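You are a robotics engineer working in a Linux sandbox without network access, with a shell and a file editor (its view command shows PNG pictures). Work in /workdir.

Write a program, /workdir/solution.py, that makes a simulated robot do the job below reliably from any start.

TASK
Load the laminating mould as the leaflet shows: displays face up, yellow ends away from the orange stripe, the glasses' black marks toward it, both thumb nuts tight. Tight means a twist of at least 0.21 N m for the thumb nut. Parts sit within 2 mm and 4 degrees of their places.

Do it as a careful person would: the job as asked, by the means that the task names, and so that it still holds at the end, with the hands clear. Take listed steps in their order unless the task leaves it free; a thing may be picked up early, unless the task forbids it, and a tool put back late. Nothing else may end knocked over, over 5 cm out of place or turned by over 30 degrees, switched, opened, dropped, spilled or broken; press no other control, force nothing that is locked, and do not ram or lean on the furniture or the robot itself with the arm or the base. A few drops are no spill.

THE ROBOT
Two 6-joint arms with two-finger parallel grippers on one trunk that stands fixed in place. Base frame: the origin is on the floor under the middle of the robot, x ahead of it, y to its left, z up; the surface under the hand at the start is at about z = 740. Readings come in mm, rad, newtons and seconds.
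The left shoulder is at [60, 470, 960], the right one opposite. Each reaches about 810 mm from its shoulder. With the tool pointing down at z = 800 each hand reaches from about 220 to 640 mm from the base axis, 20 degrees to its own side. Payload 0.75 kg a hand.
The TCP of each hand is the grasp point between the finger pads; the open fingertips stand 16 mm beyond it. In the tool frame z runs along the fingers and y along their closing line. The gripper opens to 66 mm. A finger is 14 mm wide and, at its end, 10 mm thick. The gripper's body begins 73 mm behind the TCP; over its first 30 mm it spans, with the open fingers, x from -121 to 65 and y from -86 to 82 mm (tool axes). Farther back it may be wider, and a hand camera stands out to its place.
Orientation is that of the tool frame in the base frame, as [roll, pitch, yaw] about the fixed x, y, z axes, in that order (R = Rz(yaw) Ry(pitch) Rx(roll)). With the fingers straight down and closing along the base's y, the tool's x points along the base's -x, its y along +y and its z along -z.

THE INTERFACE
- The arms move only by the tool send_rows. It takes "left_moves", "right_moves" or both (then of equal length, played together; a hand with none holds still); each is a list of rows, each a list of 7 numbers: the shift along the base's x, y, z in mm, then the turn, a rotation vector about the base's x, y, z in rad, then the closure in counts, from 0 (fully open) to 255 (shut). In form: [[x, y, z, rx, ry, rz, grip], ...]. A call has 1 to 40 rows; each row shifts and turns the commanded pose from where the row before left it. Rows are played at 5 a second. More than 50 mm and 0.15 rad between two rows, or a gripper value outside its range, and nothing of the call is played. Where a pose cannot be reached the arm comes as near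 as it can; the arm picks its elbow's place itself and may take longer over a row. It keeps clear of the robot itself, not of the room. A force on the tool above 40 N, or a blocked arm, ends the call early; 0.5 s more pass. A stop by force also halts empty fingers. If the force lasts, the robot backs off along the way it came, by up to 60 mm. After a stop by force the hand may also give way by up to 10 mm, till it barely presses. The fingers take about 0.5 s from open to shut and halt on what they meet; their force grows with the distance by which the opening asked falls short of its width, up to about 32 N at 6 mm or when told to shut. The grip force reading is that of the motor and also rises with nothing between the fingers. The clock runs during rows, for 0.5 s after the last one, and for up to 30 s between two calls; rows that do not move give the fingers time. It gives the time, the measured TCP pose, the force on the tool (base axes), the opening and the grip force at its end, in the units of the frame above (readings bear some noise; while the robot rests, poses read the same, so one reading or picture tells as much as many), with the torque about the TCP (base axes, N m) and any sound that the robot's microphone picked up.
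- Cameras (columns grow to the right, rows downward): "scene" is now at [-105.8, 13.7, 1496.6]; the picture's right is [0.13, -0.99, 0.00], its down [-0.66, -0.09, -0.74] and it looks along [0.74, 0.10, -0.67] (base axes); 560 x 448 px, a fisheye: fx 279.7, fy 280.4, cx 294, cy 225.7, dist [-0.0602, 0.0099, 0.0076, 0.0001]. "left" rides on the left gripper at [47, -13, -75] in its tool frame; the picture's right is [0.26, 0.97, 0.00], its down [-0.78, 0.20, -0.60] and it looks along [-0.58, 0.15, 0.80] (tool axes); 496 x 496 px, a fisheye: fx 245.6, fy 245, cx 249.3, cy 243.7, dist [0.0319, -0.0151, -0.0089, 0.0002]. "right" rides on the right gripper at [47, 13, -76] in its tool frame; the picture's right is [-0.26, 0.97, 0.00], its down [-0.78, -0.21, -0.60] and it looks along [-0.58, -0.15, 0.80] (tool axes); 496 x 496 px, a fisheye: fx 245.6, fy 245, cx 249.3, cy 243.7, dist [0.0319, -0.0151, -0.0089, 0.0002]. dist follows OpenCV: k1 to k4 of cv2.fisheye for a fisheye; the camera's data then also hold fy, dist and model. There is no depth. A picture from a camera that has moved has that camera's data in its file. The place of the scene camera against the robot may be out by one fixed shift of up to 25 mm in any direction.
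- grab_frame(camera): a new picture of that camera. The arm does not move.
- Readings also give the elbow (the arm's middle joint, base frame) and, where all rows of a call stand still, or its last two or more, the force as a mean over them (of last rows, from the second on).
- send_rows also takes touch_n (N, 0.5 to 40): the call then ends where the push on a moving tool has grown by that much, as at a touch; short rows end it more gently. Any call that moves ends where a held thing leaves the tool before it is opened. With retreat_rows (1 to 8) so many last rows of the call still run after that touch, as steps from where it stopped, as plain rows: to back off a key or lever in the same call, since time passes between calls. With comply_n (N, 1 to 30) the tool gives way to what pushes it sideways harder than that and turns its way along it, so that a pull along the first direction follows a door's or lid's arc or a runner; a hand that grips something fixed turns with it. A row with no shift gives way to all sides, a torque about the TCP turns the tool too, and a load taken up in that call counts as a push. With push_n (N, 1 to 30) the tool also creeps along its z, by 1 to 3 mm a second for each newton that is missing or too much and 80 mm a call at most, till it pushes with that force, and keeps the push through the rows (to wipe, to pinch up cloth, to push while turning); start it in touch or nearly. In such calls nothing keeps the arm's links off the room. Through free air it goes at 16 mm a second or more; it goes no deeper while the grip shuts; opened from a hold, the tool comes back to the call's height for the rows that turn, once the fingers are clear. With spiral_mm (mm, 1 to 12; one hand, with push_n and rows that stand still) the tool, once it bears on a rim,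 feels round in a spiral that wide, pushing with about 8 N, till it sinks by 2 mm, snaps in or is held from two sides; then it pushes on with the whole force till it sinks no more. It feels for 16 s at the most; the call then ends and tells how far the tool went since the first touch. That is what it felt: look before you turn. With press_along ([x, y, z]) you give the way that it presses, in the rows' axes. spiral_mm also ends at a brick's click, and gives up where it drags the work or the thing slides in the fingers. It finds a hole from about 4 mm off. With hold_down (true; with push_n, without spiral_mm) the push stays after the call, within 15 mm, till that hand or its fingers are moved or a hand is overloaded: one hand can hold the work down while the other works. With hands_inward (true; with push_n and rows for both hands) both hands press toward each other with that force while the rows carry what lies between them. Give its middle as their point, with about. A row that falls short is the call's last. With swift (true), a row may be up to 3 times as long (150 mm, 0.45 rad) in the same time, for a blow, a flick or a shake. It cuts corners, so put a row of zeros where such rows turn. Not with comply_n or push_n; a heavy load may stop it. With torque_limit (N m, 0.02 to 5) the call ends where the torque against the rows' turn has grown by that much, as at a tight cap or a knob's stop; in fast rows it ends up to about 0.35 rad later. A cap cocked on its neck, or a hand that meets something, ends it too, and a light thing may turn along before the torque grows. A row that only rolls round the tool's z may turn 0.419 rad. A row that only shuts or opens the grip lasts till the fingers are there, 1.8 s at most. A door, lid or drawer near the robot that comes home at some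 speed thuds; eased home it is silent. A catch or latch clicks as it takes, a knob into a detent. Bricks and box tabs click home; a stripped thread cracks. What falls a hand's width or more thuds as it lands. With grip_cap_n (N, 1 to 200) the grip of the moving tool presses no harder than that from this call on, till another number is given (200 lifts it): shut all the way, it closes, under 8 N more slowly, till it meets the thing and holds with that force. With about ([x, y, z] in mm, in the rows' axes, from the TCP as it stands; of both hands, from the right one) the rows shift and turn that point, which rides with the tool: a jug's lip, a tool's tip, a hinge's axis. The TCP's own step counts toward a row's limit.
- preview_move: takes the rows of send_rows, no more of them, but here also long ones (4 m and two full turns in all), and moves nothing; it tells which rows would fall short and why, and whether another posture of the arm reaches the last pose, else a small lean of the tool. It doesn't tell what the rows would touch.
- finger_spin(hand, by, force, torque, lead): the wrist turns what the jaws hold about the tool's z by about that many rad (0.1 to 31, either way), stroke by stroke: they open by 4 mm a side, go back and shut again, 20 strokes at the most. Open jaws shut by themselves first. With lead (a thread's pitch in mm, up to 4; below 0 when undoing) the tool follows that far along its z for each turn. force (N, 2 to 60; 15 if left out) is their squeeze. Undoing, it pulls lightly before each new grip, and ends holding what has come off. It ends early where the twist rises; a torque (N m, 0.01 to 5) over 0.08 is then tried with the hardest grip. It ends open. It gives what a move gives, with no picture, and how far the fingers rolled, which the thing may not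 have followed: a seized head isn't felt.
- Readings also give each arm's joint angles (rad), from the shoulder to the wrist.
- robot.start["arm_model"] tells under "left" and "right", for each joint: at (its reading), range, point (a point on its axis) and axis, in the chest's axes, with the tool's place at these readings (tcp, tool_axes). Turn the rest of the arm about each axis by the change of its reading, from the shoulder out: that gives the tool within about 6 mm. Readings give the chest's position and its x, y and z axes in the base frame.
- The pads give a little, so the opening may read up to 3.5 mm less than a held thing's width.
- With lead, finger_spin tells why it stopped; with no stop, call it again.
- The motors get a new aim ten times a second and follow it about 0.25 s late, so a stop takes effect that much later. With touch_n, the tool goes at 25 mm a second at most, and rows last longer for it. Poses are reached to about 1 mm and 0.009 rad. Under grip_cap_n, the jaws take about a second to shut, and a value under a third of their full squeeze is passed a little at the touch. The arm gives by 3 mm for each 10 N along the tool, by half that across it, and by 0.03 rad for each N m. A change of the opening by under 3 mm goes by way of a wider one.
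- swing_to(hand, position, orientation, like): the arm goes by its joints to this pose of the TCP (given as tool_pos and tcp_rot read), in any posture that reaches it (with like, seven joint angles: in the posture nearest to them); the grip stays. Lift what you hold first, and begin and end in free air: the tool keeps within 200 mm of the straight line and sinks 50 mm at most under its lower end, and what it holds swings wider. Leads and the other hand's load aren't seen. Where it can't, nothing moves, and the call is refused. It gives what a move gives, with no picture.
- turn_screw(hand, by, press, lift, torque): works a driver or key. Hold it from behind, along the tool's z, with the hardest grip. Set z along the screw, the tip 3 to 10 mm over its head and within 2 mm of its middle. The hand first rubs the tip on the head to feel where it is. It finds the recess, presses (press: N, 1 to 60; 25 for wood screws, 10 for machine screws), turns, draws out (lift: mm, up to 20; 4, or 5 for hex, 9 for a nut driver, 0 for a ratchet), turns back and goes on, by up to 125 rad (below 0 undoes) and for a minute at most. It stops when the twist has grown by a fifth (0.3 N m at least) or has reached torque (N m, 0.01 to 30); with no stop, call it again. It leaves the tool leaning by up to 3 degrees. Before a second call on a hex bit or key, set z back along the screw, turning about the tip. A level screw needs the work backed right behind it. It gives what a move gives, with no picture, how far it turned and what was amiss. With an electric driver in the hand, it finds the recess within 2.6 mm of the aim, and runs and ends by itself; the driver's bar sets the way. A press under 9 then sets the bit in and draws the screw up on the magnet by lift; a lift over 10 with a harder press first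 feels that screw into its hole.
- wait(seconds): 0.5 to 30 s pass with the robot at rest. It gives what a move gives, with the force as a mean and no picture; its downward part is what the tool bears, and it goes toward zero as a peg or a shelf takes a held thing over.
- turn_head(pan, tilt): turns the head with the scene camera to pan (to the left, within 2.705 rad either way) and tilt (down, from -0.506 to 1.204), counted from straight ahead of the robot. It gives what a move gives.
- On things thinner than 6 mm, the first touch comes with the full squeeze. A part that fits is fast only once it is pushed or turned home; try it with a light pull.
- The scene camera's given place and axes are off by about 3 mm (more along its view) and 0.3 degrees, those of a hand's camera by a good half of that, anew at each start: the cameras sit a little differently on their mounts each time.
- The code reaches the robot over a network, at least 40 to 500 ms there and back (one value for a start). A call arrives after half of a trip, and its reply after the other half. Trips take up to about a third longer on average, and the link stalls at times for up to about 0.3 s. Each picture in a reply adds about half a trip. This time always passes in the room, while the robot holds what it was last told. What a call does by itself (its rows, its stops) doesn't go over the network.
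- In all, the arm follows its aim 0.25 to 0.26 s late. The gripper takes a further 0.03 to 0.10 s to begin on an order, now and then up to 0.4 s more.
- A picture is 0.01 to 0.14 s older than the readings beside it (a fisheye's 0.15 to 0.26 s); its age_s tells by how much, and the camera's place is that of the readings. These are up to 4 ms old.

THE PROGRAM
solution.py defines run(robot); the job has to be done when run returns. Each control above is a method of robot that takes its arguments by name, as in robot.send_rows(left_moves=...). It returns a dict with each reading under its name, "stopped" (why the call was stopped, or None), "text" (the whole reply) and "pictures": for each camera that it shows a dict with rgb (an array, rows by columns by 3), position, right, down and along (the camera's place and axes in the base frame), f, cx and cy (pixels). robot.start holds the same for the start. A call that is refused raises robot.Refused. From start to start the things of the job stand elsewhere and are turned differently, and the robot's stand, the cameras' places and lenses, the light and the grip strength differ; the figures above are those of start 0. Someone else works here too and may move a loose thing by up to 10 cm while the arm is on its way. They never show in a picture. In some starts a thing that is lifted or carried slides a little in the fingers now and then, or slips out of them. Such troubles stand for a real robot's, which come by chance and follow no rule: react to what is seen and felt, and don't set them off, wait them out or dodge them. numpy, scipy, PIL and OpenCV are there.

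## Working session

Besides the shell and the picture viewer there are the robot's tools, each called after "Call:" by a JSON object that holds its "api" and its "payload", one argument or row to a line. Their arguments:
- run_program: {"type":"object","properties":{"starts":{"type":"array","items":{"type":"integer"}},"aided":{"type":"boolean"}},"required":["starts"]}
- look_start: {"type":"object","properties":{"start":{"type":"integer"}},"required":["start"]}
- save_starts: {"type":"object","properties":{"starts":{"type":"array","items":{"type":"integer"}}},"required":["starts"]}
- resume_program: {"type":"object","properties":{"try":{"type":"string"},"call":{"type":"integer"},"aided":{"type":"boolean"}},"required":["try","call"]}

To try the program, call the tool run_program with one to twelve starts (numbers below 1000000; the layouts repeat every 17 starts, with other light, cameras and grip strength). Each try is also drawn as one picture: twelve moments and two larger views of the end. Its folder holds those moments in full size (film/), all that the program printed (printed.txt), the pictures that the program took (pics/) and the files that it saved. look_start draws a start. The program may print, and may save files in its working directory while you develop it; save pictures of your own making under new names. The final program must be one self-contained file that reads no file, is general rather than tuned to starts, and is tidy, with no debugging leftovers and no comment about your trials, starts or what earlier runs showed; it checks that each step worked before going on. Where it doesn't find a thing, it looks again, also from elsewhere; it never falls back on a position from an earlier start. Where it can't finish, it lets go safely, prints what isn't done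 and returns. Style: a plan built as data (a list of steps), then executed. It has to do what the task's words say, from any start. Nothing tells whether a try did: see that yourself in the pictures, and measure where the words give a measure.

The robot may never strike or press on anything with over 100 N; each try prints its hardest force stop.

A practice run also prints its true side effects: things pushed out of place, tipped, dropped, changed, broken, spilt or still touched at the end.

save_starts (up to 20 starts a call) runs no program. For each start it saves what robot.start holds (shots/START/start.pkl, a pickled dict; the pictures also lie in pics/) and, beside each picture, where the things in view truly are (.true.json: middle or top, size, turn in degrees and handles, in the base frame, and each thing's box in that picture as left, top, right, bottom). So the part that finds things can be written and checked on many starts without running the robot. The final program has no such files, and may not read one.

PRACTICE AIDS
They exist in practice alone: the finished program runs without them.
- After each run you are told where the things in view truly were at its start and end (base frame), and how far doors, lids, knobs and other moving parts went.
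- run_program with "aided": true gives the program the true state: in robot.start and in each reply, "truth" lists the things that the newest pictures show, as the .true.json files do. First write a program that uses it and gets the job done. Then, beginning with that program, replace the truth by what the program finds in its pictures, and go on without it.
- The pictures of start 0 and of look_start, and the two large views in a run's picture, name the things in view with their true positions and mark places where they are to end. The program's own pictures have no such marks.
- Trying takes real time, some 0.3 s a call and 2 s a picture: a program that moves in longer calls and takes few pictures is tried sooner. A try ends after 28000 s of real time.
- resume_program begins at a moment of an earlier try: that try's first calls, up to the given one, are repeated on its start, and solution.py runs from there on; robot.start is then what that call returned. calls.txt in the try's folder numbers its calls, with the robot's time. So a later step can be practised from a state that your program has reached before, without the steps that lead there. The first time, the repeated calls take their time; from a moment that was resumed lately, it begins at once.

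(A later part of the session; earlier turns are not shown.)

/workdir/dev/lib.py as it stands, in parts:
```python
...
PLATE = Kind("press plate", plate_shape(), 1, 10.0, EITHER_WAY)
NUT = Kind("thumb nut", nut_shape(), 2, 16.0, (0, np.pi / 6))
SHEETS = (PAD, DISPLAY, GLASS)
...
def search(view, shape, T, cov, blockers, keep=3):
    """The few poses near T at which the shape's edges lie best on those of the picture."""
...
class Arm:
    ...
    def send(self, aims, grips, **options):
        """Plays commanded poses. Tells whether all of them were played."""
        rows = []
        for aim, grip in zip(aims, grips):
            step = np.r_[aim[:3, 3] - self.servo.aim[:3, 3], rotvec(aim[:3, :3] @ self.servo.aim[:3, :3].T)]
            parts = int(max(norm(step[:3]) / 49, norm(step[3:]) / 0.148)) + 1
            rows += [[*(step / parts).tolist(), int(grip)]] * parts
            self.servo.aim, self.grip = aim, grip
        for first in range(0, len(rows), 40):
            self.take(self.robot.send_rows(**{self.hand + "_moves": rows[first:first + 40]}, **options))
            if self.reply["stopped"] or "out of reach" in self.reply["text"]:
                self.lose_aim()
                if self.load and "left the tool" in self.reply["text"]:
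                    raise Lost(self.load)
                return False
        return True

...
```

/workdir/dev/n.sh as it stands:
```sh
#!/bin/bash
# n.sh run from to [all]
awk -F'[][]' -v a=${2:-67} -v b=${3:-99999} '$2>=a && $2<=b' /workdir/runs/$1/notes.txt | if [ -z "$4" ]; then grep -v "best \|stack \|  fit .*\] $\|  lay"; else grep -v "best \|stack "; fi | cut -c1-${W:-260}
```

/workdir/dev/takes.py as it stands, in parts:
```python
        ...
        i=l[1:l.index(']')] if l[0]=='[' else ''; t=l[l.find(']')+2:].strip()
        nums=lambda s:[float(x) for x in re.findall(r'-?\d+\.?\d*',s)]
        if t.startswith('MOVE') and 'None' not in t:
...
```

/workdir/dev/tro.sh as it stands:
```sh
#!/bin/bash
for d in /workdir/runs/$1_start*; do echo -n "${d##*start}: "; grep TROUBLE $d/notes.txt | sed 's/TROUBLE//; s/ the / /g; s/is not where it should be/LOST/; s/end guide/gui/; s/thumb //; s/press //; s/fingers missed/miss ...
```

View /workdir/pics/a.png

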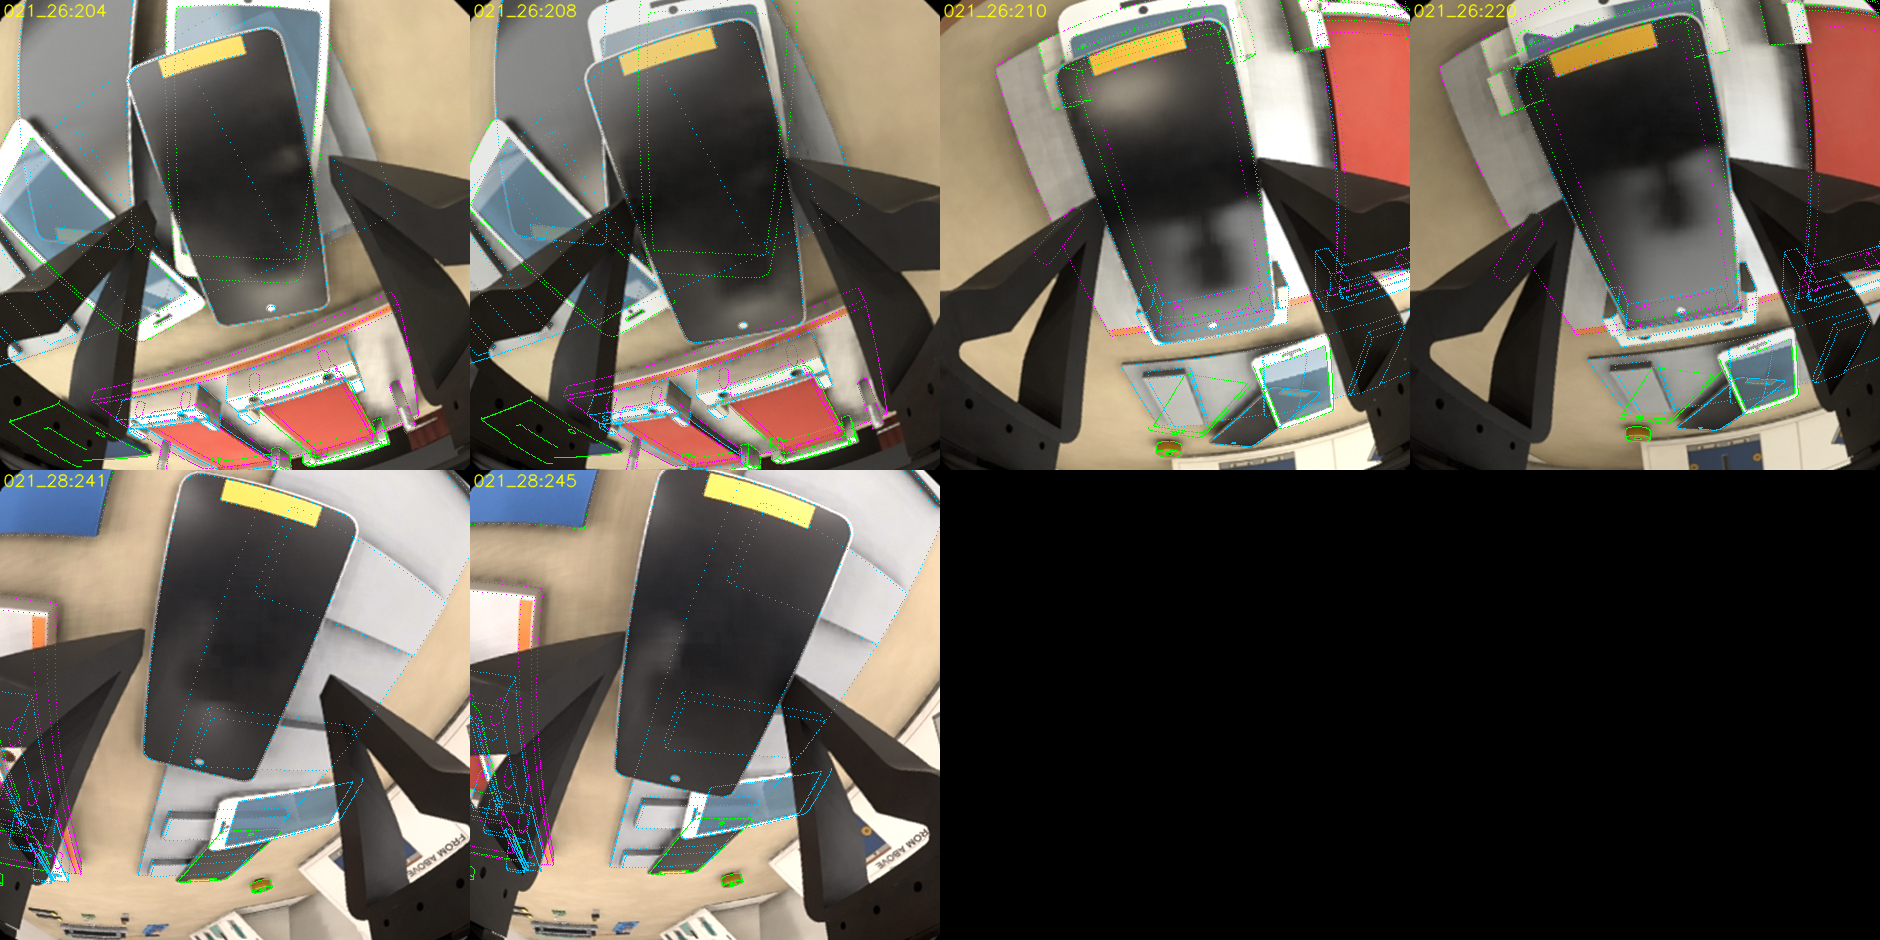

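```bash
cd /workdir/dev && cat > carry.py <<'E'
"""carry.py 020,021 kinds: in-hand depth at first picture and its change, per carry"""
import re,glob,sys,numpy as np
rows=[]
for run in sys.argv[1].split(','):
  for d in sorted(glob.glob(f'../runs/{run}_start*')):
    cur=None
    for l in open(d+'/notes.txt'):
        n=int(l[1:l.index(']')])
        m=re.search(r'MOVE (\w+)\((\S+?),(\S+?),(\S+?)\)(\w)(\*?)(H?) (\S+?)/\S+( l\S+)?( s\d+)?( r\S+)? p(\S+?),(\S+?),(\S+)',l)
        if m and not m[7]: last=dict(run=d[-12:].replace('_start','_').strip('/'),n=n,kind=m[1],z=float(m[4]),lean=float((m[9] or ' l0')[2:]),py=float(m[13]))
        if ' closed ' in l and 'last' in dir() and last: cur=dict(last,lost=0,fits=[]); rows.append(cur); last=None
        if cur is None: continue
        if 'in hand' in l: v=np.array(re.findall(r'-?\d+\.?\d*',l[l.index('[',5):l.rindex(']')]),float); cur['hand']=v
        if 'missed' in l: cur['lost']=-1; cur=None; continue
        if 'left the tool' in l: cur['lost']=int(re.search(r'row (\d+)',l)[1])+(100 if 'hand' not in cur else 0); cur=None; continue
        if 'lowered' in l: cur=None; continue
        if 'hand' in cur and '  fit '+{'pad':'pad','dis':'display','gla':'glass','gui':'end guide','nut':'thumb nut','pla':'press'}[cur['kind']] in l:
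            cur['fits'].append(np.array(re.findall(r'-?\d+\.?\d*',l[l.index('[',5):l.rindex(']')]),float))
rows=[r for r in rows if r['kind'] in sys.argv[2]]
H={'pad':4,'dis':2,'gla':1}
def bite(r): return H.get(r['kind'],0)+r['hand'][2]*np.cos(r['lean'])+r['hand'][0]*np.sin(r['lean'])
def off(r): return r['py']+6*np.sign(r['lean'])*0
print('carries',len(rows),'missed',sum(r['lost']<0 for r in rows))
for r in rows:
    big=len(r['fits']) and np.abs(r['fits'][0]).max()>2.2
    if r['lost']>0 or big: print(r['run'],r['n'],r['kind'],'z',r['z'],'lean',r['lean'],'py',r['py'],'bite %.1f'%bite(r) if 'hand' in r else '','LOST %d'%r['lost'] if r['lost'] else '',r['fits'][0].round(1) if big else '')
for k in H:
    b=np.array([bite(r) for r in rows if r['kind']==k and 'hand' in r and r['lost']==0])
    if len(b): print(k,len(b),np.percentile(b,[0,5,15,30,50,80,100]).round(1))
f=np.array([r['fits'][0] for r in rows if len(r['fits'])]); print('change mean',f.mean(0).round(2),'median abs',np.median(np.abs(f),0).round(2))
E
python carry.py 020,021 pad,dis,gla; python carry.py 020,021 gui,nut,pla
```

```text
carries 166 missed 6
020_22 175 pad z 9.9 lean 0.45 py -6.0 bite 3.1 LOST 17 
020_23 180 pad z 6.6 lean 0.0 py 0.0 bite 5.6 LOST 21 
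020_23 322 dis z -0.3 lean -0.6 py -4.0 bite 2.6  [ 1.1 -0.  -2.8 -6.6 -0.7 -0.2]
020_23 412 gla z 0.2 lean -0.74 py 5.0 bite 1.4 LOST 4 [ 0.2 -1.2 -0.7 -2.5 -0.2  0.3]
020_24 231 dis z 12.3 lean -0.6 py -4.0 bite 5.2  [ 0.  -1.3 -2.6 -3.6 -1.1 -0.9]
021_18 317 gla z 10.4 lean 0.0 py 10.0 bite 1.8 LOST 21 
021_26 174 pad z 8.4 lean 0.15 py -6.0 bite 9.0  [ 0.  -0.7 -3.8 -4.  -0.  -0. ]
021_26 231 dis z 32.9 lean 0.0 py 0.0  LOST 106 
021_27 318 gla z -0.3 lean 0.3 py 16.0  LOST 106 
021_28 167 pad z 0.6 lean -0.3 py -6.0 bite 3.3 LOST 8 
021_28 239 dis z 10.4 lean 0.0 py 0.0 bite 1.4 LOST 8 
021_28 271 gla z 10.9 lean -0.74 py 14.0  LOST 106 
021_28 306 gla z 11.8 lean -0.87 py 15.0 bite 3.3 LOST 8 
021_28 327 gla z 11.4 lean -0.87 py 15.0 bite 4.9 LOST 8 
021_29 189 dis z 8.7 lean 0.0 py 0.0 bite 4.8 LOST 17 
021_33 165 pad z 12.6 lean 0.3 py 6.0 bite 7.1  [ 0.4  1.1 -0.2  0.4  0.8  4.7]
021_33 185 dis z 9.8 lean -0.6 py -5.0 bite 7.0  [-0.2 -0.2 -4.1  0.6  0.2  0.2]
pad 45 [ 0.8  1.2  2.6  3.9  5.9  8.7 11.6]
dis 59 [1.  2.  2.3 3.3 4.3 8.  9.9]
gla 44 [1.1 1.3 1.6 2.2 3.5 5.7 8.4]
change mean [ 0.01 -0.01  0.02 -0.12 -0.01  0.03] median abs [0.04 0.1  0.17 0.12 0.12 0.02]
carries 151 missed 3
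020_21 521 nut z 47.0 lean 0.0 py 0.0 bite -0.7  [-0.7  0.6 -1.3  1.8  2.4  0.2]
020_23 118 gui z -0.0 lean 0.0 py 0.0 bite -0.1  [-0.   0.1 -2.7  0.3 -0.1 -0.4]
021_18 351 pla z -0.1 lean 0.0 py 0.0  LOST 109 
021_29 108 gui z -0.0 lean 0.15 py 0.0 bite -0.6  [-1.4  0.2 -2.8  0.5  4.2 -0.3]
021_34 129 gui z -0.1 lean 0.15 py 0.0 bite 0.1  [-1.1  0.5 -1.6  0.6  2.3  0.3]
change mean [-0.06 -0.01 -0.05  0.1  -0.04 -0.03] median abs [0.1  0.09 0.17 0.15 0.12 0.08]
```

```bash
cd /workdir/dev && cat > shv.py <<'E'
import re,glob,sys,numpy as np
V=lambda l:np.array(re.findall(r'-?\d+\.?\d*',l[l.index('[',5):]),float)
for run in sys.argv[1].split(','):
  for d in sorted(glob.glob(f'../runs/{run}_start*')):
    for l in open(d+'/notes.txt'):
        if 'SHOVE' in l: mv=l.strip().replace('MOVE ','').replace('SHOVE','')
        if ' pressed ' in l: p=V(l)
        if ' drawn ' in l: q=V(l)
        if ' shoved ' in l: s=V(l); print(d[-2:],mv,'Fz %.0f %.0f'%(p[8],q[8]),'lag %.0f'%np.hypot(*q[:2]),'off',s[[0,1,5]].round().astype(int))
E
python shv.py 021; W=150 ./n.sh 021_start27 323 480 | grep "MOVE\|seat\|lowered\|on top" | cut -c1-130 | head -24
```

```text
18 [270] dis(663,382,-0.8)L* 4.4[7,-33,15]g66 Fz 2 2 lag 4 off [-5 -9 -9]
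27 [307] gla(638,262,-0.2)L* 3.8[7,12,7]g66 Fz 3 4 lag 4 off [ 7  4 -6]
30 [274] gla(502,16,12.9)L* 4.9[-21,-22,0]g66 Fz 4 -1 lag 5 off [ 16 -16  -2]
30 [283] gla(495,11,10.0)L* 5.2[-15,-29,0]g66 Fz 3 0 lag 1 off [ 3 -1 -1]
31 [177] pad(625,191,6.3)L* 3.0[-49,-1,-24]g66 Fz 5 -0 lag 6 off [-26 -35  26]
31 [187] pad(620,191,6.2)L* 4.0[-47,-9,-15]g66 Fz 2 -1 lag 7 off [-26 -34  13]
31 [198] pad(614,188,6.9)L* 4.7[-32,5,-17]g66 Fz 5 -2 lag 5 off [-23 -17  16]
31 [210] pad(610,189,7.2)L* 5.7[-29,3,-18]g66 Fz 4 -2 lag 5 off [-20 -17  16]
31 [222] pad(608,188,7.7)L* 6.6[-36,-6,-13]g66 Fz 4 -0 lag 6 off [-18 -27  11]
31 [299] dis(570,-82,12.1)R* 5.0[-35,0,-16]g66 Fz 4 0 lag 6 off [ 2 -3  0]
32 [230] dis(658,162,6.2)L* 3.4[-45,5,11]g66 Fz 4 -3 lag 2 off [ 44 -12 -15]
32 [245] dis(657,162,5.2)L* 4.4[-48,11,5]g66 Fz 4 -3 lag 3 off [ 43 -14  -8]
32 [255] dis(657,162,5.4)L* 5.4[-51,9,2]g66 Fz 4 -2 lag 3 off [ 46 -16   0]
32 [268] dis(657,162,6.0)L* 6.4[-47,4,4]g66 Fz 3 -1 lag 5 off [39 -8  4]
32 [336] gla(639,314,9.5)L* 2.3[-25,24,-1]g66 Fz 4 -1 lag 5 off [12 -8  4]
33 [205] dis(632,-27,11.2)R* 6.4[-32,-27,-30]g60 Fz 3 2 lag 1 off [-18 -36  21]
33 [252] dis(630,-27,10.0)R* 6.4[-47,-2,-21]g66 Fz 4 3 lag 2 off [-38 -14  18]
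33 [281] dis(631,-27,10.7)R* 6.5[-25,-22,-22]g60 Fz 4 -2 lag 3 off [-27 -29  23]
33 [292] dis(636,-29,6.3)R* 7.4[-38,-3,-31]g60 Fz 1 2 lag 2 off [-26 -15  27]
33 [314] dis(629,-28,7.3)R* 8.3[-23,-23,-26]g60 Fz 1 4 lag 3 off [-24 -31  27]
33 [342] dis(630,-26,10.6)R* 6.4[-37,0,-29]g60 Fz 2 4 lag 1 off [-34 -16  28]
33 [359] dis(630,-28,10.8)R* 7.1[-38,-4,-30]g60 Fz 3 4 lag 2 off [-37 -23  30]
33 [376] dis(630,-28,11.0)R* 8.6[-36,-32,-22]g66 Fz 5 0 lag 1 off [-33 -38  25]
33 [393] dis(629,-28,10.9)R* 9.6[-30,5,-23]g60 Fz 3 4 lag 4 off [-26  -8  12]
33 [404] dis(629,-28,10.9)R* 10.2[-36,-1,-27]g60 Fz 4 4 lag 0 off [-31  -3  26]
33 [425] dis(629,-29,11.1)R* 11.0[-28,-23,-27]g60 Fz 3 2 lag 4 off [-26 -32  29]
33 [436] dis(629,-29,10.9)R* 12.3[-36,-20,-26]g60 Fz 4 1 lag 5 off [-28 -33  25]
33 [456] dis(629,-29,11.0)R* 12.2[-40,2,-25]g60 Fz 2 4 lag 4 off [-34 -10  21]
33 [470] dis(624,-29,10.7)R* 13.7[-17,-27,-23]g60 Fz 2 -1 lag 3 off [ -3 -24  21]
33 [481] dis(618,-36,12.7)R* 14.6[-18,-7,-15]g60 Fz 5 1 lag 3 off [-15 -14  13]
34 [266] gla(593,-135,10.5)R* 3.3[-35,-30,0]g66 Fz 4 -1 lag 4 off [30  2  0]
34 [277] dis(580,-42,6.9)R* 4.4[-26,34,6]g60 Fz 3 -1 lag 9 off [11  9 -1]
34 [327] gla(582,-146,11.3)R* 3.8[-24,-12,0]g66 Fz 4 -1 lag 6 off [20 -3  2]
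39 [239] gla(621,-158,14.2)R* 4.3[-45,-27,0]g66 Fz 2 -2 lag 3 off [-11   1  28]
39 [306] gla(622,-119,9.4)R* 3.4[-34,-20,15]g66 Fz 4 -1 lag 5 off [ 27 -20 -10]
39 [318] gla(616,-121,10.3)R* 4.1[-22,-12,16]g66 Fz 3 0 lag 5 off [ 16 -17 -12]
[331] on top [0.83 0.17 0.28 0.28 0.36 0.24] [642.   265.01 740.76]
[331] MOVE gla(641,264,0.7)L 1.4/1.9 l0.30 p0,6,2 =(355,84,30)
[333] MOVE gla(642,264,-0.1)L* 1.8/2.3 l0.30 p0,6,2 =(355,84,30)
[346] MOVE gla(642,265,12.1)LH 0.0/0.4 l0.23 p0,6,1 =(355,84,30)
[360] lowered 3.50 [-0.08  0.4  -0.41 -1.4  -0.39  0.29] 0.65 1.29 [0.3, -0.4, 0.9]
[368] seat glass [ 0.2   0.36  1.56  0.02 -0.22  0.56] [1.  1.7]
[368] MOVE pla(357,309,-0.1)L 0.0/0.2 p0,0,17 =(358,36,31)
[370] MOVE pla(357,309,-0.1)L* 0.0/0.2 p0,0,17 =(358,36,31)
[377] MOVE pla(354,310,31.3)LH 0.0/0.2 p0,0,16 =(358,36,31)
[383] lowered 1 [ 0.72  0.46  0.39  0.2  -0.07 -0.04] 0.92 0.75 [0.5, -1.6, -2.1]
[387] seat press plate [ 0.98  0.28 -0.38  0.13 -0.06 -0.06] [ 1.1  -0.12]
[387] MOVE nut(448,-248,-0.1)R 0.0/0.1 p0,0,6 =(364,-67,49)
[390] MOVE nut(448,-247,-0.1)R* 0.0/0.1 p0,0,6 =(364,-67,49)
[398] MOVE nut(448,-249,22.7)RH 0.0/0.1 l-0.04 p0,0,7 =(364,-67,49)
[404] lowered 0 [-0.59 -0.05 -0.57 -0.03  0.37  0.19] 0.60 -0.50 [0.2, 1.3, 5.0]
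[407] seat thumb nut [-0.79 -0.3  -0.2  -0.21  1.1   2.88] [0.84 0.  ]
[407] MOVE nut(616,-205,0.0)R 0.2/2.4 l-0.30 p6,0,8 >(337,-14,41)
[409] MOVE nut(616,-205,-0.0)R* 0.2/2.4 l-0.30 p6,0,8 >(317,6,41)
[417] MOVE nut(618,-205,18.7)RH 0.0/2.2 l-0.29 r0.01 p4,0,11 >(309,-13,41)
[421] lowered 1.50 [-0.19 -0.59 -1.1   0.02 -0.19 -0.02] 0.63 -1.07 [0.5, 0.8, 2.0]
[424] MOVE nut(309,-13,41.2)L 0.0/0.1 p0,0,6 =(351,140,49)
[427] MOVE nut(309,-14,41.2)L* 0.0/0.1 p0,0,6 =(351,140,49)
[436] MOVE nut(309,-14,63.6)LH 0.0/0.1 l0.02 p0,0,5 =(351,140,49)
[442] lowered 0 [-0.45 -0.94  0.3  -0.67  1.21  0.31] 1.05 0.59 [0.1, 0.7, 9.5]
```

```bash
cd /workdir && wc -l src/* && ls dev | head -80 && cat dev/rec.py && cat dev/build.py
```

```text
    93 src/10_math.py
   116 src/20_solids.py
   112 src/25_parts.py
   104 src/30_view.py
    43 src/32_fingers.py
   144 src/35_fit.py
    57 src/37_find.py
    88 src/40_linkage.py
   118 src/45_belief.py
   226 src/50_arm.py
   107 src/55_ground.py
   177 src/60_bench.py
   164 src/62_guess.py
    74 src/65_stock.py
   111 src/70_holds.py
   120 src/72_routes.py
    89 src/74_shoves.py
   328 src/80_handling.py
   173 src/85_job.py
  2444 total
aid.py
ba.py
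build.py
cache.py
carry.py
cmp.py
e1.py
e2.py
e3.py
e4.py
e5.py
e6.py
e7.py
ed.py
head.py
kin.py
layouts.py
lib.py
n.sh
o
o2
prof
reach.py
rec.py
replay.py
seat.py
shv.py
snap.py
sol_016.py
sv.py
t1.pkl
t1.py
t10.pkl
t10.py
t11.py
t12.py
t13.py
t14.py
t15.py
t16.py
t17.py
t18.py
t19.py
t2.py
t20.py
t21.py
t22.py
t23.py
t24.py
t25.py
t26.py
t27.py
t28.py
t29.py
t3.py
t30.py
t31.py
t32.py
t33.py
t34.py
t35.py
t36.py
t37.py
t4.pkl
t4.py
t40.py
t41.py
t42.py
t43.py
t44.py
t45.py
t5.py
t6.py
t7.py
t8.py
t9.py
takes.py
top.py
tr.py
tro.sh

import pickle as _pickle, time as _time, traceback as _tb
D6=np.array([1,1,1,57.3,57.3,57.3])
def describe(m):
    t=m.thing; s=t.kind.name.split()[-1][:3]+'(%d,%d,%.1f)'%tuple(t.T[:3,3]-[0,0,740])+m.arm.hand[0].upper()+('*' if t.fresh else '')+('H' if t.carrier is m.arm else '')
    if isinstance(m,Shove): d=(t.T@m.to); return s+' SHOVE%.1f[%d,%d,%d]g%d'%(m.risk,*(d[:2,3]-t.T[:2,3]),np.degrees(yaw_of(m.to)),m.gap)
    H=m.hold.after; lean=np.arcsin(H[2,0]); sk=np.degrees(norm(between(m.hold.before,H)[3:])); p=apply(H,[0,0,TIP])
    return s+' %.1f/%.1f'%(m.hold.risk,m.risk)+(' l%.2f'%lean if abs(lean)>.01 else '')+(' s%d'%sk if sk>1 else '')+(' r%.2f'%H[2,1] if abs(H[2,1])>.01 else '')+' p%d,%d,%d'%tuple(p)+(' >' if not m.final else ' =')+'(%d,%d,%d)'%tuple(m.to[:3,3]-[0,0,740])
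class _Rec:
    def __init__(s,robot): s.robot=robot; s.start=robot.start; s.Refused=robot.Refused; s.old=[]; s.resume(); s.log=[('start',{},s.start)]
    def resume(s):
        if s.start['time']>1:
            run,call=open('/workdir/dev/resume.txt').read().split()
            s.old=_pickle.load(open(f'/workdir/runs/{run}/log.pkl','rb'))[:int(call)+1]; s.start=s.old[0][2]
    def __getattr__(s,name):
        def call(**kw):
            if len(s.log)<len(s.old):
                e=s.old[len(s.log)]; assert e[0]==name and set(e[1])==set(kw),('diverged',len(s.log),name,e[0]); s.log.append(e); return e[2]
            r=getattr(s.robot,name)(**kw); s.log.append((name,kw,r))
            if r.get('stopped') or 'out of reach' in r.get('text','') or 'sound' in r.get('text',''): note('!!',name,r.get('stopped'),[l for l in r['text'].split('\n') if 'reach' in l or 'sound' in l])
            return r
        return call
_run=run
_notes=open('notes.txt','w')
REC=None
def note(*a):
    _notes.write('[%d] '%(len(REC.log)-1)+' '.join(np.array2string(x,precision=2,suppress_small=True,max_line_width=200) if isinstance(x,np.ndarray) else '%.2f'%x if isinstance(x,(float,np.floating)) else str(x) for x in a)+'\n'); _notes.flush()
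_sight=Bench.sight
def _sight2(s,view,thing,least=0.5):
    out=_sight(s,view,thing,least); e=REC.log[-1]
    if e[0]=='grab_frame' and view.rgb is np.asarray(e[2]['pictures'][e[1]['camera']]['rgb']):
        e[2].update(cam=view.camera()[0],things=[(t.kind.name,t.T) for t in s.things if t.kind is not BOARD])
    return out
Bench.sight=_sight2
def run(robot):
    global REC
    REC=_Rec(robot)
    try: _run(REC)
    except Exception: print(_tb.format_exc()[-900:])
    finally: _pickle.dump(REC.log,open('log.pkl','wb')); note('END cpu',_time.process_time())
import glob,sys
parts=[open(f).read() for f in sorted(glob.glob('/workdir/src/[0-8]*.py'))]
open('/workdir/dev/lib.py','w').write(''.join(parts))
if len(sys.argv)>1:
    open('/workdir/solution.py','w').write(''.join(parts)+''.join(open(f).read() for f in sys.argv[1:]))
```

```bash
cd /workdir && cat src/80_handling.py
```

```text
# ---------------------------------------------------------------- taking, drawing along and putting down

def recognise(bench, view, thing, least=0.5):
    """Tells whether a picture shows the thing at its place or close by."""
    if bench.sight(view, thing, least)[1]:
        return True
    if thing.carrier in bench.arms:
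        thing.loosen([8, 1, 8], [3, 12, 3])
    else:
        thing.loosen(*(([5, 5, 0.1], [0.03, 0.03, 2]) if thing.kind.big and thing.carrier is None else ([5, 5, 3], [5, 5, 6])))
    return bench.sight(view, thing, least + 0.08)[1]


def look_at(bench, arm, thing):
    """Sees a thing from where the hand is or else from a better place, and gives that picture."""
    view, earlier = arm.picture(), [arm.q]
    while not recognise(bench, view, thing):
        if len(earlier) == 3:
            raise Lost(thing)
        view = bench.view_of(arm, apply(thing.T, thing.shape.corners), 150 + thing.shape.radius / 2, 240 + thing.shape.radius / 2, earlier)
        earlier.append(arm.q)
    return view


def inspect(bench, arm, thing, tool):
    """Looks at a thing and what lies about it, from above the pose in which the hand is to work on it."""
    bench.travel(arm, arm.solve(shift(z=60) @ tool))
    view = look_at(bench, arm, thing)
    for other in bench.neighbours(thing) + bench.all(REST) * (thing.kind in SHEETS):
        bench.sight(view, other)
    if thing.kind in SHEETS:
        stack(bench, [view], thing)
        bench.lay(thing)
    thing.fresh = True


def hover(bench, arm, thing, tool, gap):
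    """Brings the fingertips just over a pose that is given in a thing's frame. Gives their height, or None if the thing lies otherwise than planned."""
    planned = thing.T
    height = 7 - bench.ground().over(planned @ tool, fingertips(gap, 0), 6)
    bench.travel(arm, arm.solve(shift(z=height) @ planned @ tool))
    arm.settle(shift(z=height) @ thing.T @ tool, 2.0, 1)
    seen = recognise(bench, arm.picture(), thing)
    if not seen or norm(between(planned, thing.T) * [1, 1, 1, 60, 60, 60]) > 5:
        thing.fresh, thing.misses = False, thing.misses + (not seen)
        return None
    if gap < OPEN:
        arm.jaws(gap, 3)
    off = arm.settle(shift(z=height) @ thing.T @ tool, 1.3)
    note('settled', off)
    if off > 4:
        thing.misses += 1
        arm.jaws(OPEN, 3)
        raise Trouble(f"the hand does not get to the {thing.kind.name}")
    return height


def stir(bench, thing):
    """Takes note that a thing is being moved, and that those it touches may move too."""
    for other in bench.neighbours(thing):
        other.fresh = False
        other.loosen(*(([3, 3, 1.5], [2, 2, 3]) if thing in other.under else ([0.7, 0.7, 0], [0, 0, 0.7])))
    bench.uncover(thing)
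    thing.fresh = thing.seat_failed = False


def let_go(bench, arm, gap, height):
    """Opens the jaws and lifts the hand clear."""
    arm.jaws(gap, 4)
    if arm.load:
        arm.load.hand_to(None)
    arm.load = None
    arm.follow(arm.line(shift(z=height) @ arm.T), 10)
    if gap < OPEN:
        arm.jaws(OPEN, 3)


def watch_load(bench, arm):
    """Makes sure that the hand still holds its load, and sees how that sits in the fingers. Gives the picture."""
    thing = arm.load
    if arm.gap < arm.hold.width / 2:
        raise Lost(thing)
    view = arm.picture()
    thing.loosen([0.7, 0.1, 0.7], [0.4 if thing.kind in SHEETS else 0.1, 1.2, 0.1])
    if not recognise(bench, view, thing, 0.38):
        thing.misses += 1
        raise Trouble(f"the {thing.kind.name} is not seen in the hand") if thing.misses < 4 else Lost(thing)
    return view


def see_mould(bench, view):
    """Tells whether a picture shows the mould, or the plate on it, where it should be."""
    marks = [thing for thing in bench.all(PLATE) if thing.carrier is bench.mould] + [bench.mould]
    for loose in (False, True):
        if loose:
            bench.mould.loosen([5, 5, 0.05], [0.02, 0.02, 2])
        if any([bench.sight(view, mark, 0.4 + 0.08 * loose)[1] for mark in marks]):
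            return True
    return False


def take(bench, leg):
    arm, thing, hold, grip = leg.arm, leg.thing, leg.hold, GRIPS[leg.thing.kind]
    height = hover(bench, arm, thing, hold.before, hold.gap)
    if height is None:
        return
    tool, depth = thing.T @ hold.before, grip.press
    if thing.kind in SHEETS:
        depth += np.clip(bench.ground(thing).over(tool, fingertips(hold.gap, hold.width), 1), 0, 2.5) + min(thing.misses, 1)
    arm.follow(arm.line(shift(z=-depth) @ tool), 6, free=not grip.press)
    note('down', depth, between(tool, arm.T) * D6, arm.reply[arm.hand + '_ft_force'])
    down = arm.T[2, 3] - tool[2, 3] < 6
    if down:
        arm.jaws(0, 6, grip_cap_n=grip.force)
    note('closed', arm.gap, arm.reply[arm.hand + '_grip_force'], between(tool, arm.T) * D6)
    arm.hold = hold
    if not (down and -4.5 < arm.gap - hold.width < 3.5):
        thing.loosen([4, 4, 1], [1, 1, 5])
        thing.fresh, thing.misses = False, thing.misses + 1
        let_go(bench, arm, hold.gap, height + 10)
        raise Trouble(f"the fingers missed the {thing.kind.name}")
    stir(bench, thing)
    height = max(height, 4 - bench.ground(thing).over(thing.T, skin(thing.shape), 4))
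    thing.hand_to(arm)
    thing.put(inv(hold.after), 0.1, 0.1)
    thing.loosen([2 + 10 * norm(between(hold.before, hold.after)[3:]), 0.5, 2], [2.5, 3, 1.5] if thing.kind in SHEETS else [0.5, 3, 0.5])
    arm.load = thing
    arm.follow(arm.line(shift(z=height + 8) @ arm.T), 6)
    watch_load(bench, arm)
    note('in hand', arm.gap, between(inv(hold.after), thing.local) * D6, thing.ends)


def shove(bench, move):
    arm, thing = move.arm, move.thing
    height = hover(bench, arm, thing, move.tools[0], move.gap)
    if height is None:
        return
    tools = shift(z=-3.5) @ thing.T @ move.tools
    arm.follow(arm.line(tools[0]), 4, free=False)
    note('pressed', between(tools[0], arm.T) * D6, arm.reply[arm.hand + '_ft_force'])
    arm.follow(arm.solve(tools), 6, free=False)
    note('drawn', between(tools[-1], arm.T) * D6, arm.reply[arm.hand + '_ft_force'])
    stir(bench, thing)
    doubt = 3 + 0.15 * norm(move.to[:2, 3])
    thing.put(thing.T @ move.to, [doubt, doubt, 3], [4, 4, 4 + 0.3 * np.degrees(abs(yaw_of(move.to)))])
    thing.shoves += 1
    for rest in bench.all(REST):
        rest.loosen([2, 2, 0], [0, 0, 0.5])
    let_go(bench, arm, move.gap, 50)
    planned = thing.T
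    view = look_at(bench, arm, thing)
    note('shoved', between(planned, thing.T) * D6)
    for other in overlapping(bench, thing):
        other.under.append(thing)


def misplaced(thing, T):
    """How far the underside of a thing is from the pose T, at the worst: to the side, and above it."""
    under, D = skin(thing.shape), inv(T) @ thing.T
    off = apply(D @ flat(0, 0, 0, -yaw_of(D) * (thing.kind is NUT)), under) - under
    return norm(off[:, :2]).max(), off[:, 2].max()


def feel_for_stud(arm):
    """Presses a nut lightly on the end of its stud, feels round till it sinks, and takes the strain off the arm."""
    arm.stay(3, push_n=5, spiral_mm=2.5)
    note('spiral', arm.reply['text'].split('\n')[-1], arm.reply[arm.hand + '_ft_force'])
    arm.stay(8, comply_n=1)
    note('complied', arm.reply[arm.hand + '_ft_force'])


def lower(bench, leg):
    """Brings the load down to where it can be let go. Gives its place, in the mould's frame,
    or None if the load has slid in the fingers and the carry has to be planned anew."""
    arm, thing, mould, grip = leg.arm, leg.thing, bench.mould, GRIPS[leg.thing.kind]
    on_mould = norm(leg.to[:2, 3] - mould.T[:2, 3]) < 140
    place, held, ground = inv(mould.T) @ leg.to, thing.local, bench.ground()

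    def aim(height):
        return shift(z=height) @ (mould.T @ place if on_mould else leg.to) @ inv(thing.local if leg.final else held)

    def slid():
        return norm(between(held, thing.local) * [1, 1, 1, 60, 60, 60]) > (7 if leg.final else 20)

    def seen_off():
        view = watch_load(bench, arm)
        if on_mould:
            see_mould(bench, view)
        note('lowered', drop, between(aim(drop) @ thing.local, thing.T) * D6, *misplaced(thing, aim(drop) @ thing.local), arm.reply[arm.hand + '_ft_force'])
        return misplaced(thing, aim(drop) @ thing.local)

    height = max(4 - ground.over(leg.to, skin(thing.shape), 4), 8)
    drop = max(grip.drop if leg.final else 1.5, 0.5 - ground.over(aim(0), fingertips(arm.gap - 3), 0))
    for back in (0, 50):
        bench.travel(arm, arm.solve(shift(*back * unit(aim(0)[:3, 0] * [-1, -1, 0])) @ aim(height + 4 + back / 2)))
        view = watch_load(bench, arm)
        for rest in bench.all(REST) * (not on_mould):
            bench.sight(view, rest)
        if not on_mould or see_mould(bench, view):
            break
    else:
        raise Lost(mould)
    lead = np.array([0, 0, -1.5 * (thing.kind is NUT and leg.final)])
    for attempt in range(6):
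        if slid():
            return None
        off = arm.settle(aim(height), 1.0 if leg.final else 2.5)
        note('settled', off)
        if off > 4:
            continue
        arm.follow(arm.line(shift(*lead) @ aim(drop)), 4, free=False)
        aside, above = seen_off()
        lead += 0.6 * np.clip((aim(drop) - arm.T)[:3, 3], -3, 3) * [1, 1, 0.5]
        if leg.final and thing.kind is NUT and aside < 2.5 and above > grip.above:
            feel_for_stud(arm)
            aside, above = seen_off()
        if not leg.final or aside < grip.aside and above < grip.above:
            return place
        arm.follow(arm.line(aim(height + 2)), 4)
    raise Trouble(f"the {thing.kind.name} did not go in")


def put(bench, leg):
    arm, thing, grip = leg.arm, leg.thing, GRIPS[leg.thing.kind]
    place = lower(bench, leg)
    if place is None:
        return
    let_go(bench, arm, min(grip.release - grip.width + arm.hold.width, OPEN), 50)
    thing.misses = thing.shoves = 0
    if leg.final:
        thing.hand_to(bench.mould)
        thing.put(place, [1.5, 1.5, 2], [1.5, 1.5, 2 + 10 * (thing.kind is NUT)])
        thing.hand_to(None)
    else:
        thing.put(leg.to, *(([2, 2, 1], [1.5, 1.5, 3]) if thing.kind in SHEETS else ([2, 2, 0.3], [0.3, 0.3, 3])))
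        look_at(bench, arm, thing)


def check_seat(bench, thing, place):
    """Makes sure that a thing sits in its place, from up to three sides; from then on it counts as a part of the mould."""
    arm, mould, limits = bench.arm_for(thing), bench.mould, np.array(GRIPS[thing.kind].seat)
    view, earlier = look_at(bench, arm, thing), [arm.q]
    while True:
        see_mould(bench, view)
        T = min(place, key=lambda T: norm(between(mould.T @ T, thing.T)[3:]))
        off = np.array(misplaced(thing, mould.T @ T))
        note('seat', thing.kind.name, between(mould.T @ T, thing.T) * D6, off)
        if (off < limits - 0.7).all() or len(earlier) == 3:
            break
        view = bench.view_of(arm, apply(thing.T, thing.shape.corners), 110 + thing.shape.radius / 2, 170 + thing.shape.radius / 2, earlier)
        earlier.append(arm.q)
        recognise(bench, view, thing)
    if (off > limits).any():
        thing.seat_failed = True
        raise Trouble(f"the {thing.kind.name} is not seated")
    thing.hand_to(mould)
    bench.belief.measure(mould.frame, thing.frame, T, spread(*(([0.5, 0.5, 1], [0.2, 0.2, 30]) if thing.kind is NUT else ([0.5, 0.5, 0.3], [0.2, 0.2, 0.4]))))


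# ---------------------------------------------------------------- tightening a nut

TIGHT, WRIST_FRICTION = 0.21, 0.16      # N m; the wrist's friction shows in the twist that is read


def grasp_nut(bench, nut):
    """Closes an upright hand on a nut that sits on its stud, with the wrist wound back. Gives that arm."""
    def tool(height):
        return tool_at(nut.T[:3, 3] + [0, 0, 6 + height], 0, 0)

    def posture(height):
        return np.r_[arm.solve(tool(height))[:5], arm.linkage.high[5] - 0.07]

    arm = min(bench.arms, key=lambda arm: norm(arm.linkage.shoulder - nut.T[:3, 3]))
    if norm((arm.T - tool(0))[:3, 3]) > 25:
        bench.travel(arm, posture(16))
    else:
        arm.follow([np.r_[posture(16)[:5], arm.q[5]], posture(16)], 49)
    bench.mould.loosen([1, 1, 0], [0, 0, 0.5])
    view = arm.picture()
    if not see_mould(bench, view):
        raise Lost(bench.mould)
    nut.loosen([0.3, 0.3, 0.7], [0.3, 0.3, 15])
    if not recognise(bench, view, nut, 0.4):
        raise Lost(nut)
    arm.follow(posture(0), 6)
    off = arm.settle(arm.pose_at(posture(0)), 1.5)
    note('nut', nut.local[:3, 3], bench.mould.T[:2, 3], np.degrees(yaw_of(bench.mould.T)), 'settled', off)
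    if off > 4:
        raise Trouble("the hand does not get to the thumb nut")
    arm.jaws(0, 6, grip_cap_n=40)
    note('closed', arm.gap, (inv(nut.T) @ arm.T)[:3, 3], arm.reply[arm.hand + '_ft_force'], arm.twist)
    if abs(arm.gap - 28) > 4:
        arm.jaws(OPEN, 4)
        raise Trouble("the fingers missed the thumb nut")
    return arm


def drive_home(arm):
    """Turns on in small steps, as far as the wrist goes. Tells whether the nut resists with more than the twist that is asked."""
    twists = [0.0]
    while len(twists) < 25 and arm.q[5] > arm.linkage.low[5] + 0.1:
        arm.send([arm.servo.aim @ flat(0, 0, 0, 0.04)] * 3, [arm.grip] * 3)
        twists.append(-arm.twist)
        note('tq', arm.twist, arm.gap)
        if np.mean(twists[-2:]) > TIGHT + WRIST_FRICTION:
            return True
    return False


def stroke(bench, nut):
    """Turns a nut by one sweep of the wrist, slowly once it is nearly home."""
    arm = grasp_nut(bench, nut)
    before = arm.q[5]
    free = arm.roll(before - arm.linkage.low[5] - 0.07, 0.145 if nut.screwed < 30 else 0.07, PITCH, torque_limit=0.25 if nut.screwed < 30 else 0.18)
    note('rolled', before - arm.q[5], nut.screwed, (inv(nut.T) @ arm.T)[:3, 3], arm.gap, arm.reply[arm.hand + '_ft_force'], arm.twist, arm.reply['stopped'])
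    resists = not free and drive_home(arm)
    nut.screwed += before - arm.q[5]
    nut.local[2, 3] = max(nut.local[2, 3] - PITCH * (before - arm.q[5]) / (2 * np.pi), HOME)
    arm.jaws(OPEN, 4)
    if resists:
        arm.follow(arm.line(shift(z=25) @ arm.T), 8)
        nut.loosen([0.3, 0.3, 3], [0.3, 0.3, 15])
        see_mould(bench, look_at(bench, arm, nut))
        note('home?', nut.local[:3, 3])
        if nut.local[2, 3] > HOME + 3:
            raise Trouble("the thumb nut jams before it is home")
        nut.tight = True
```

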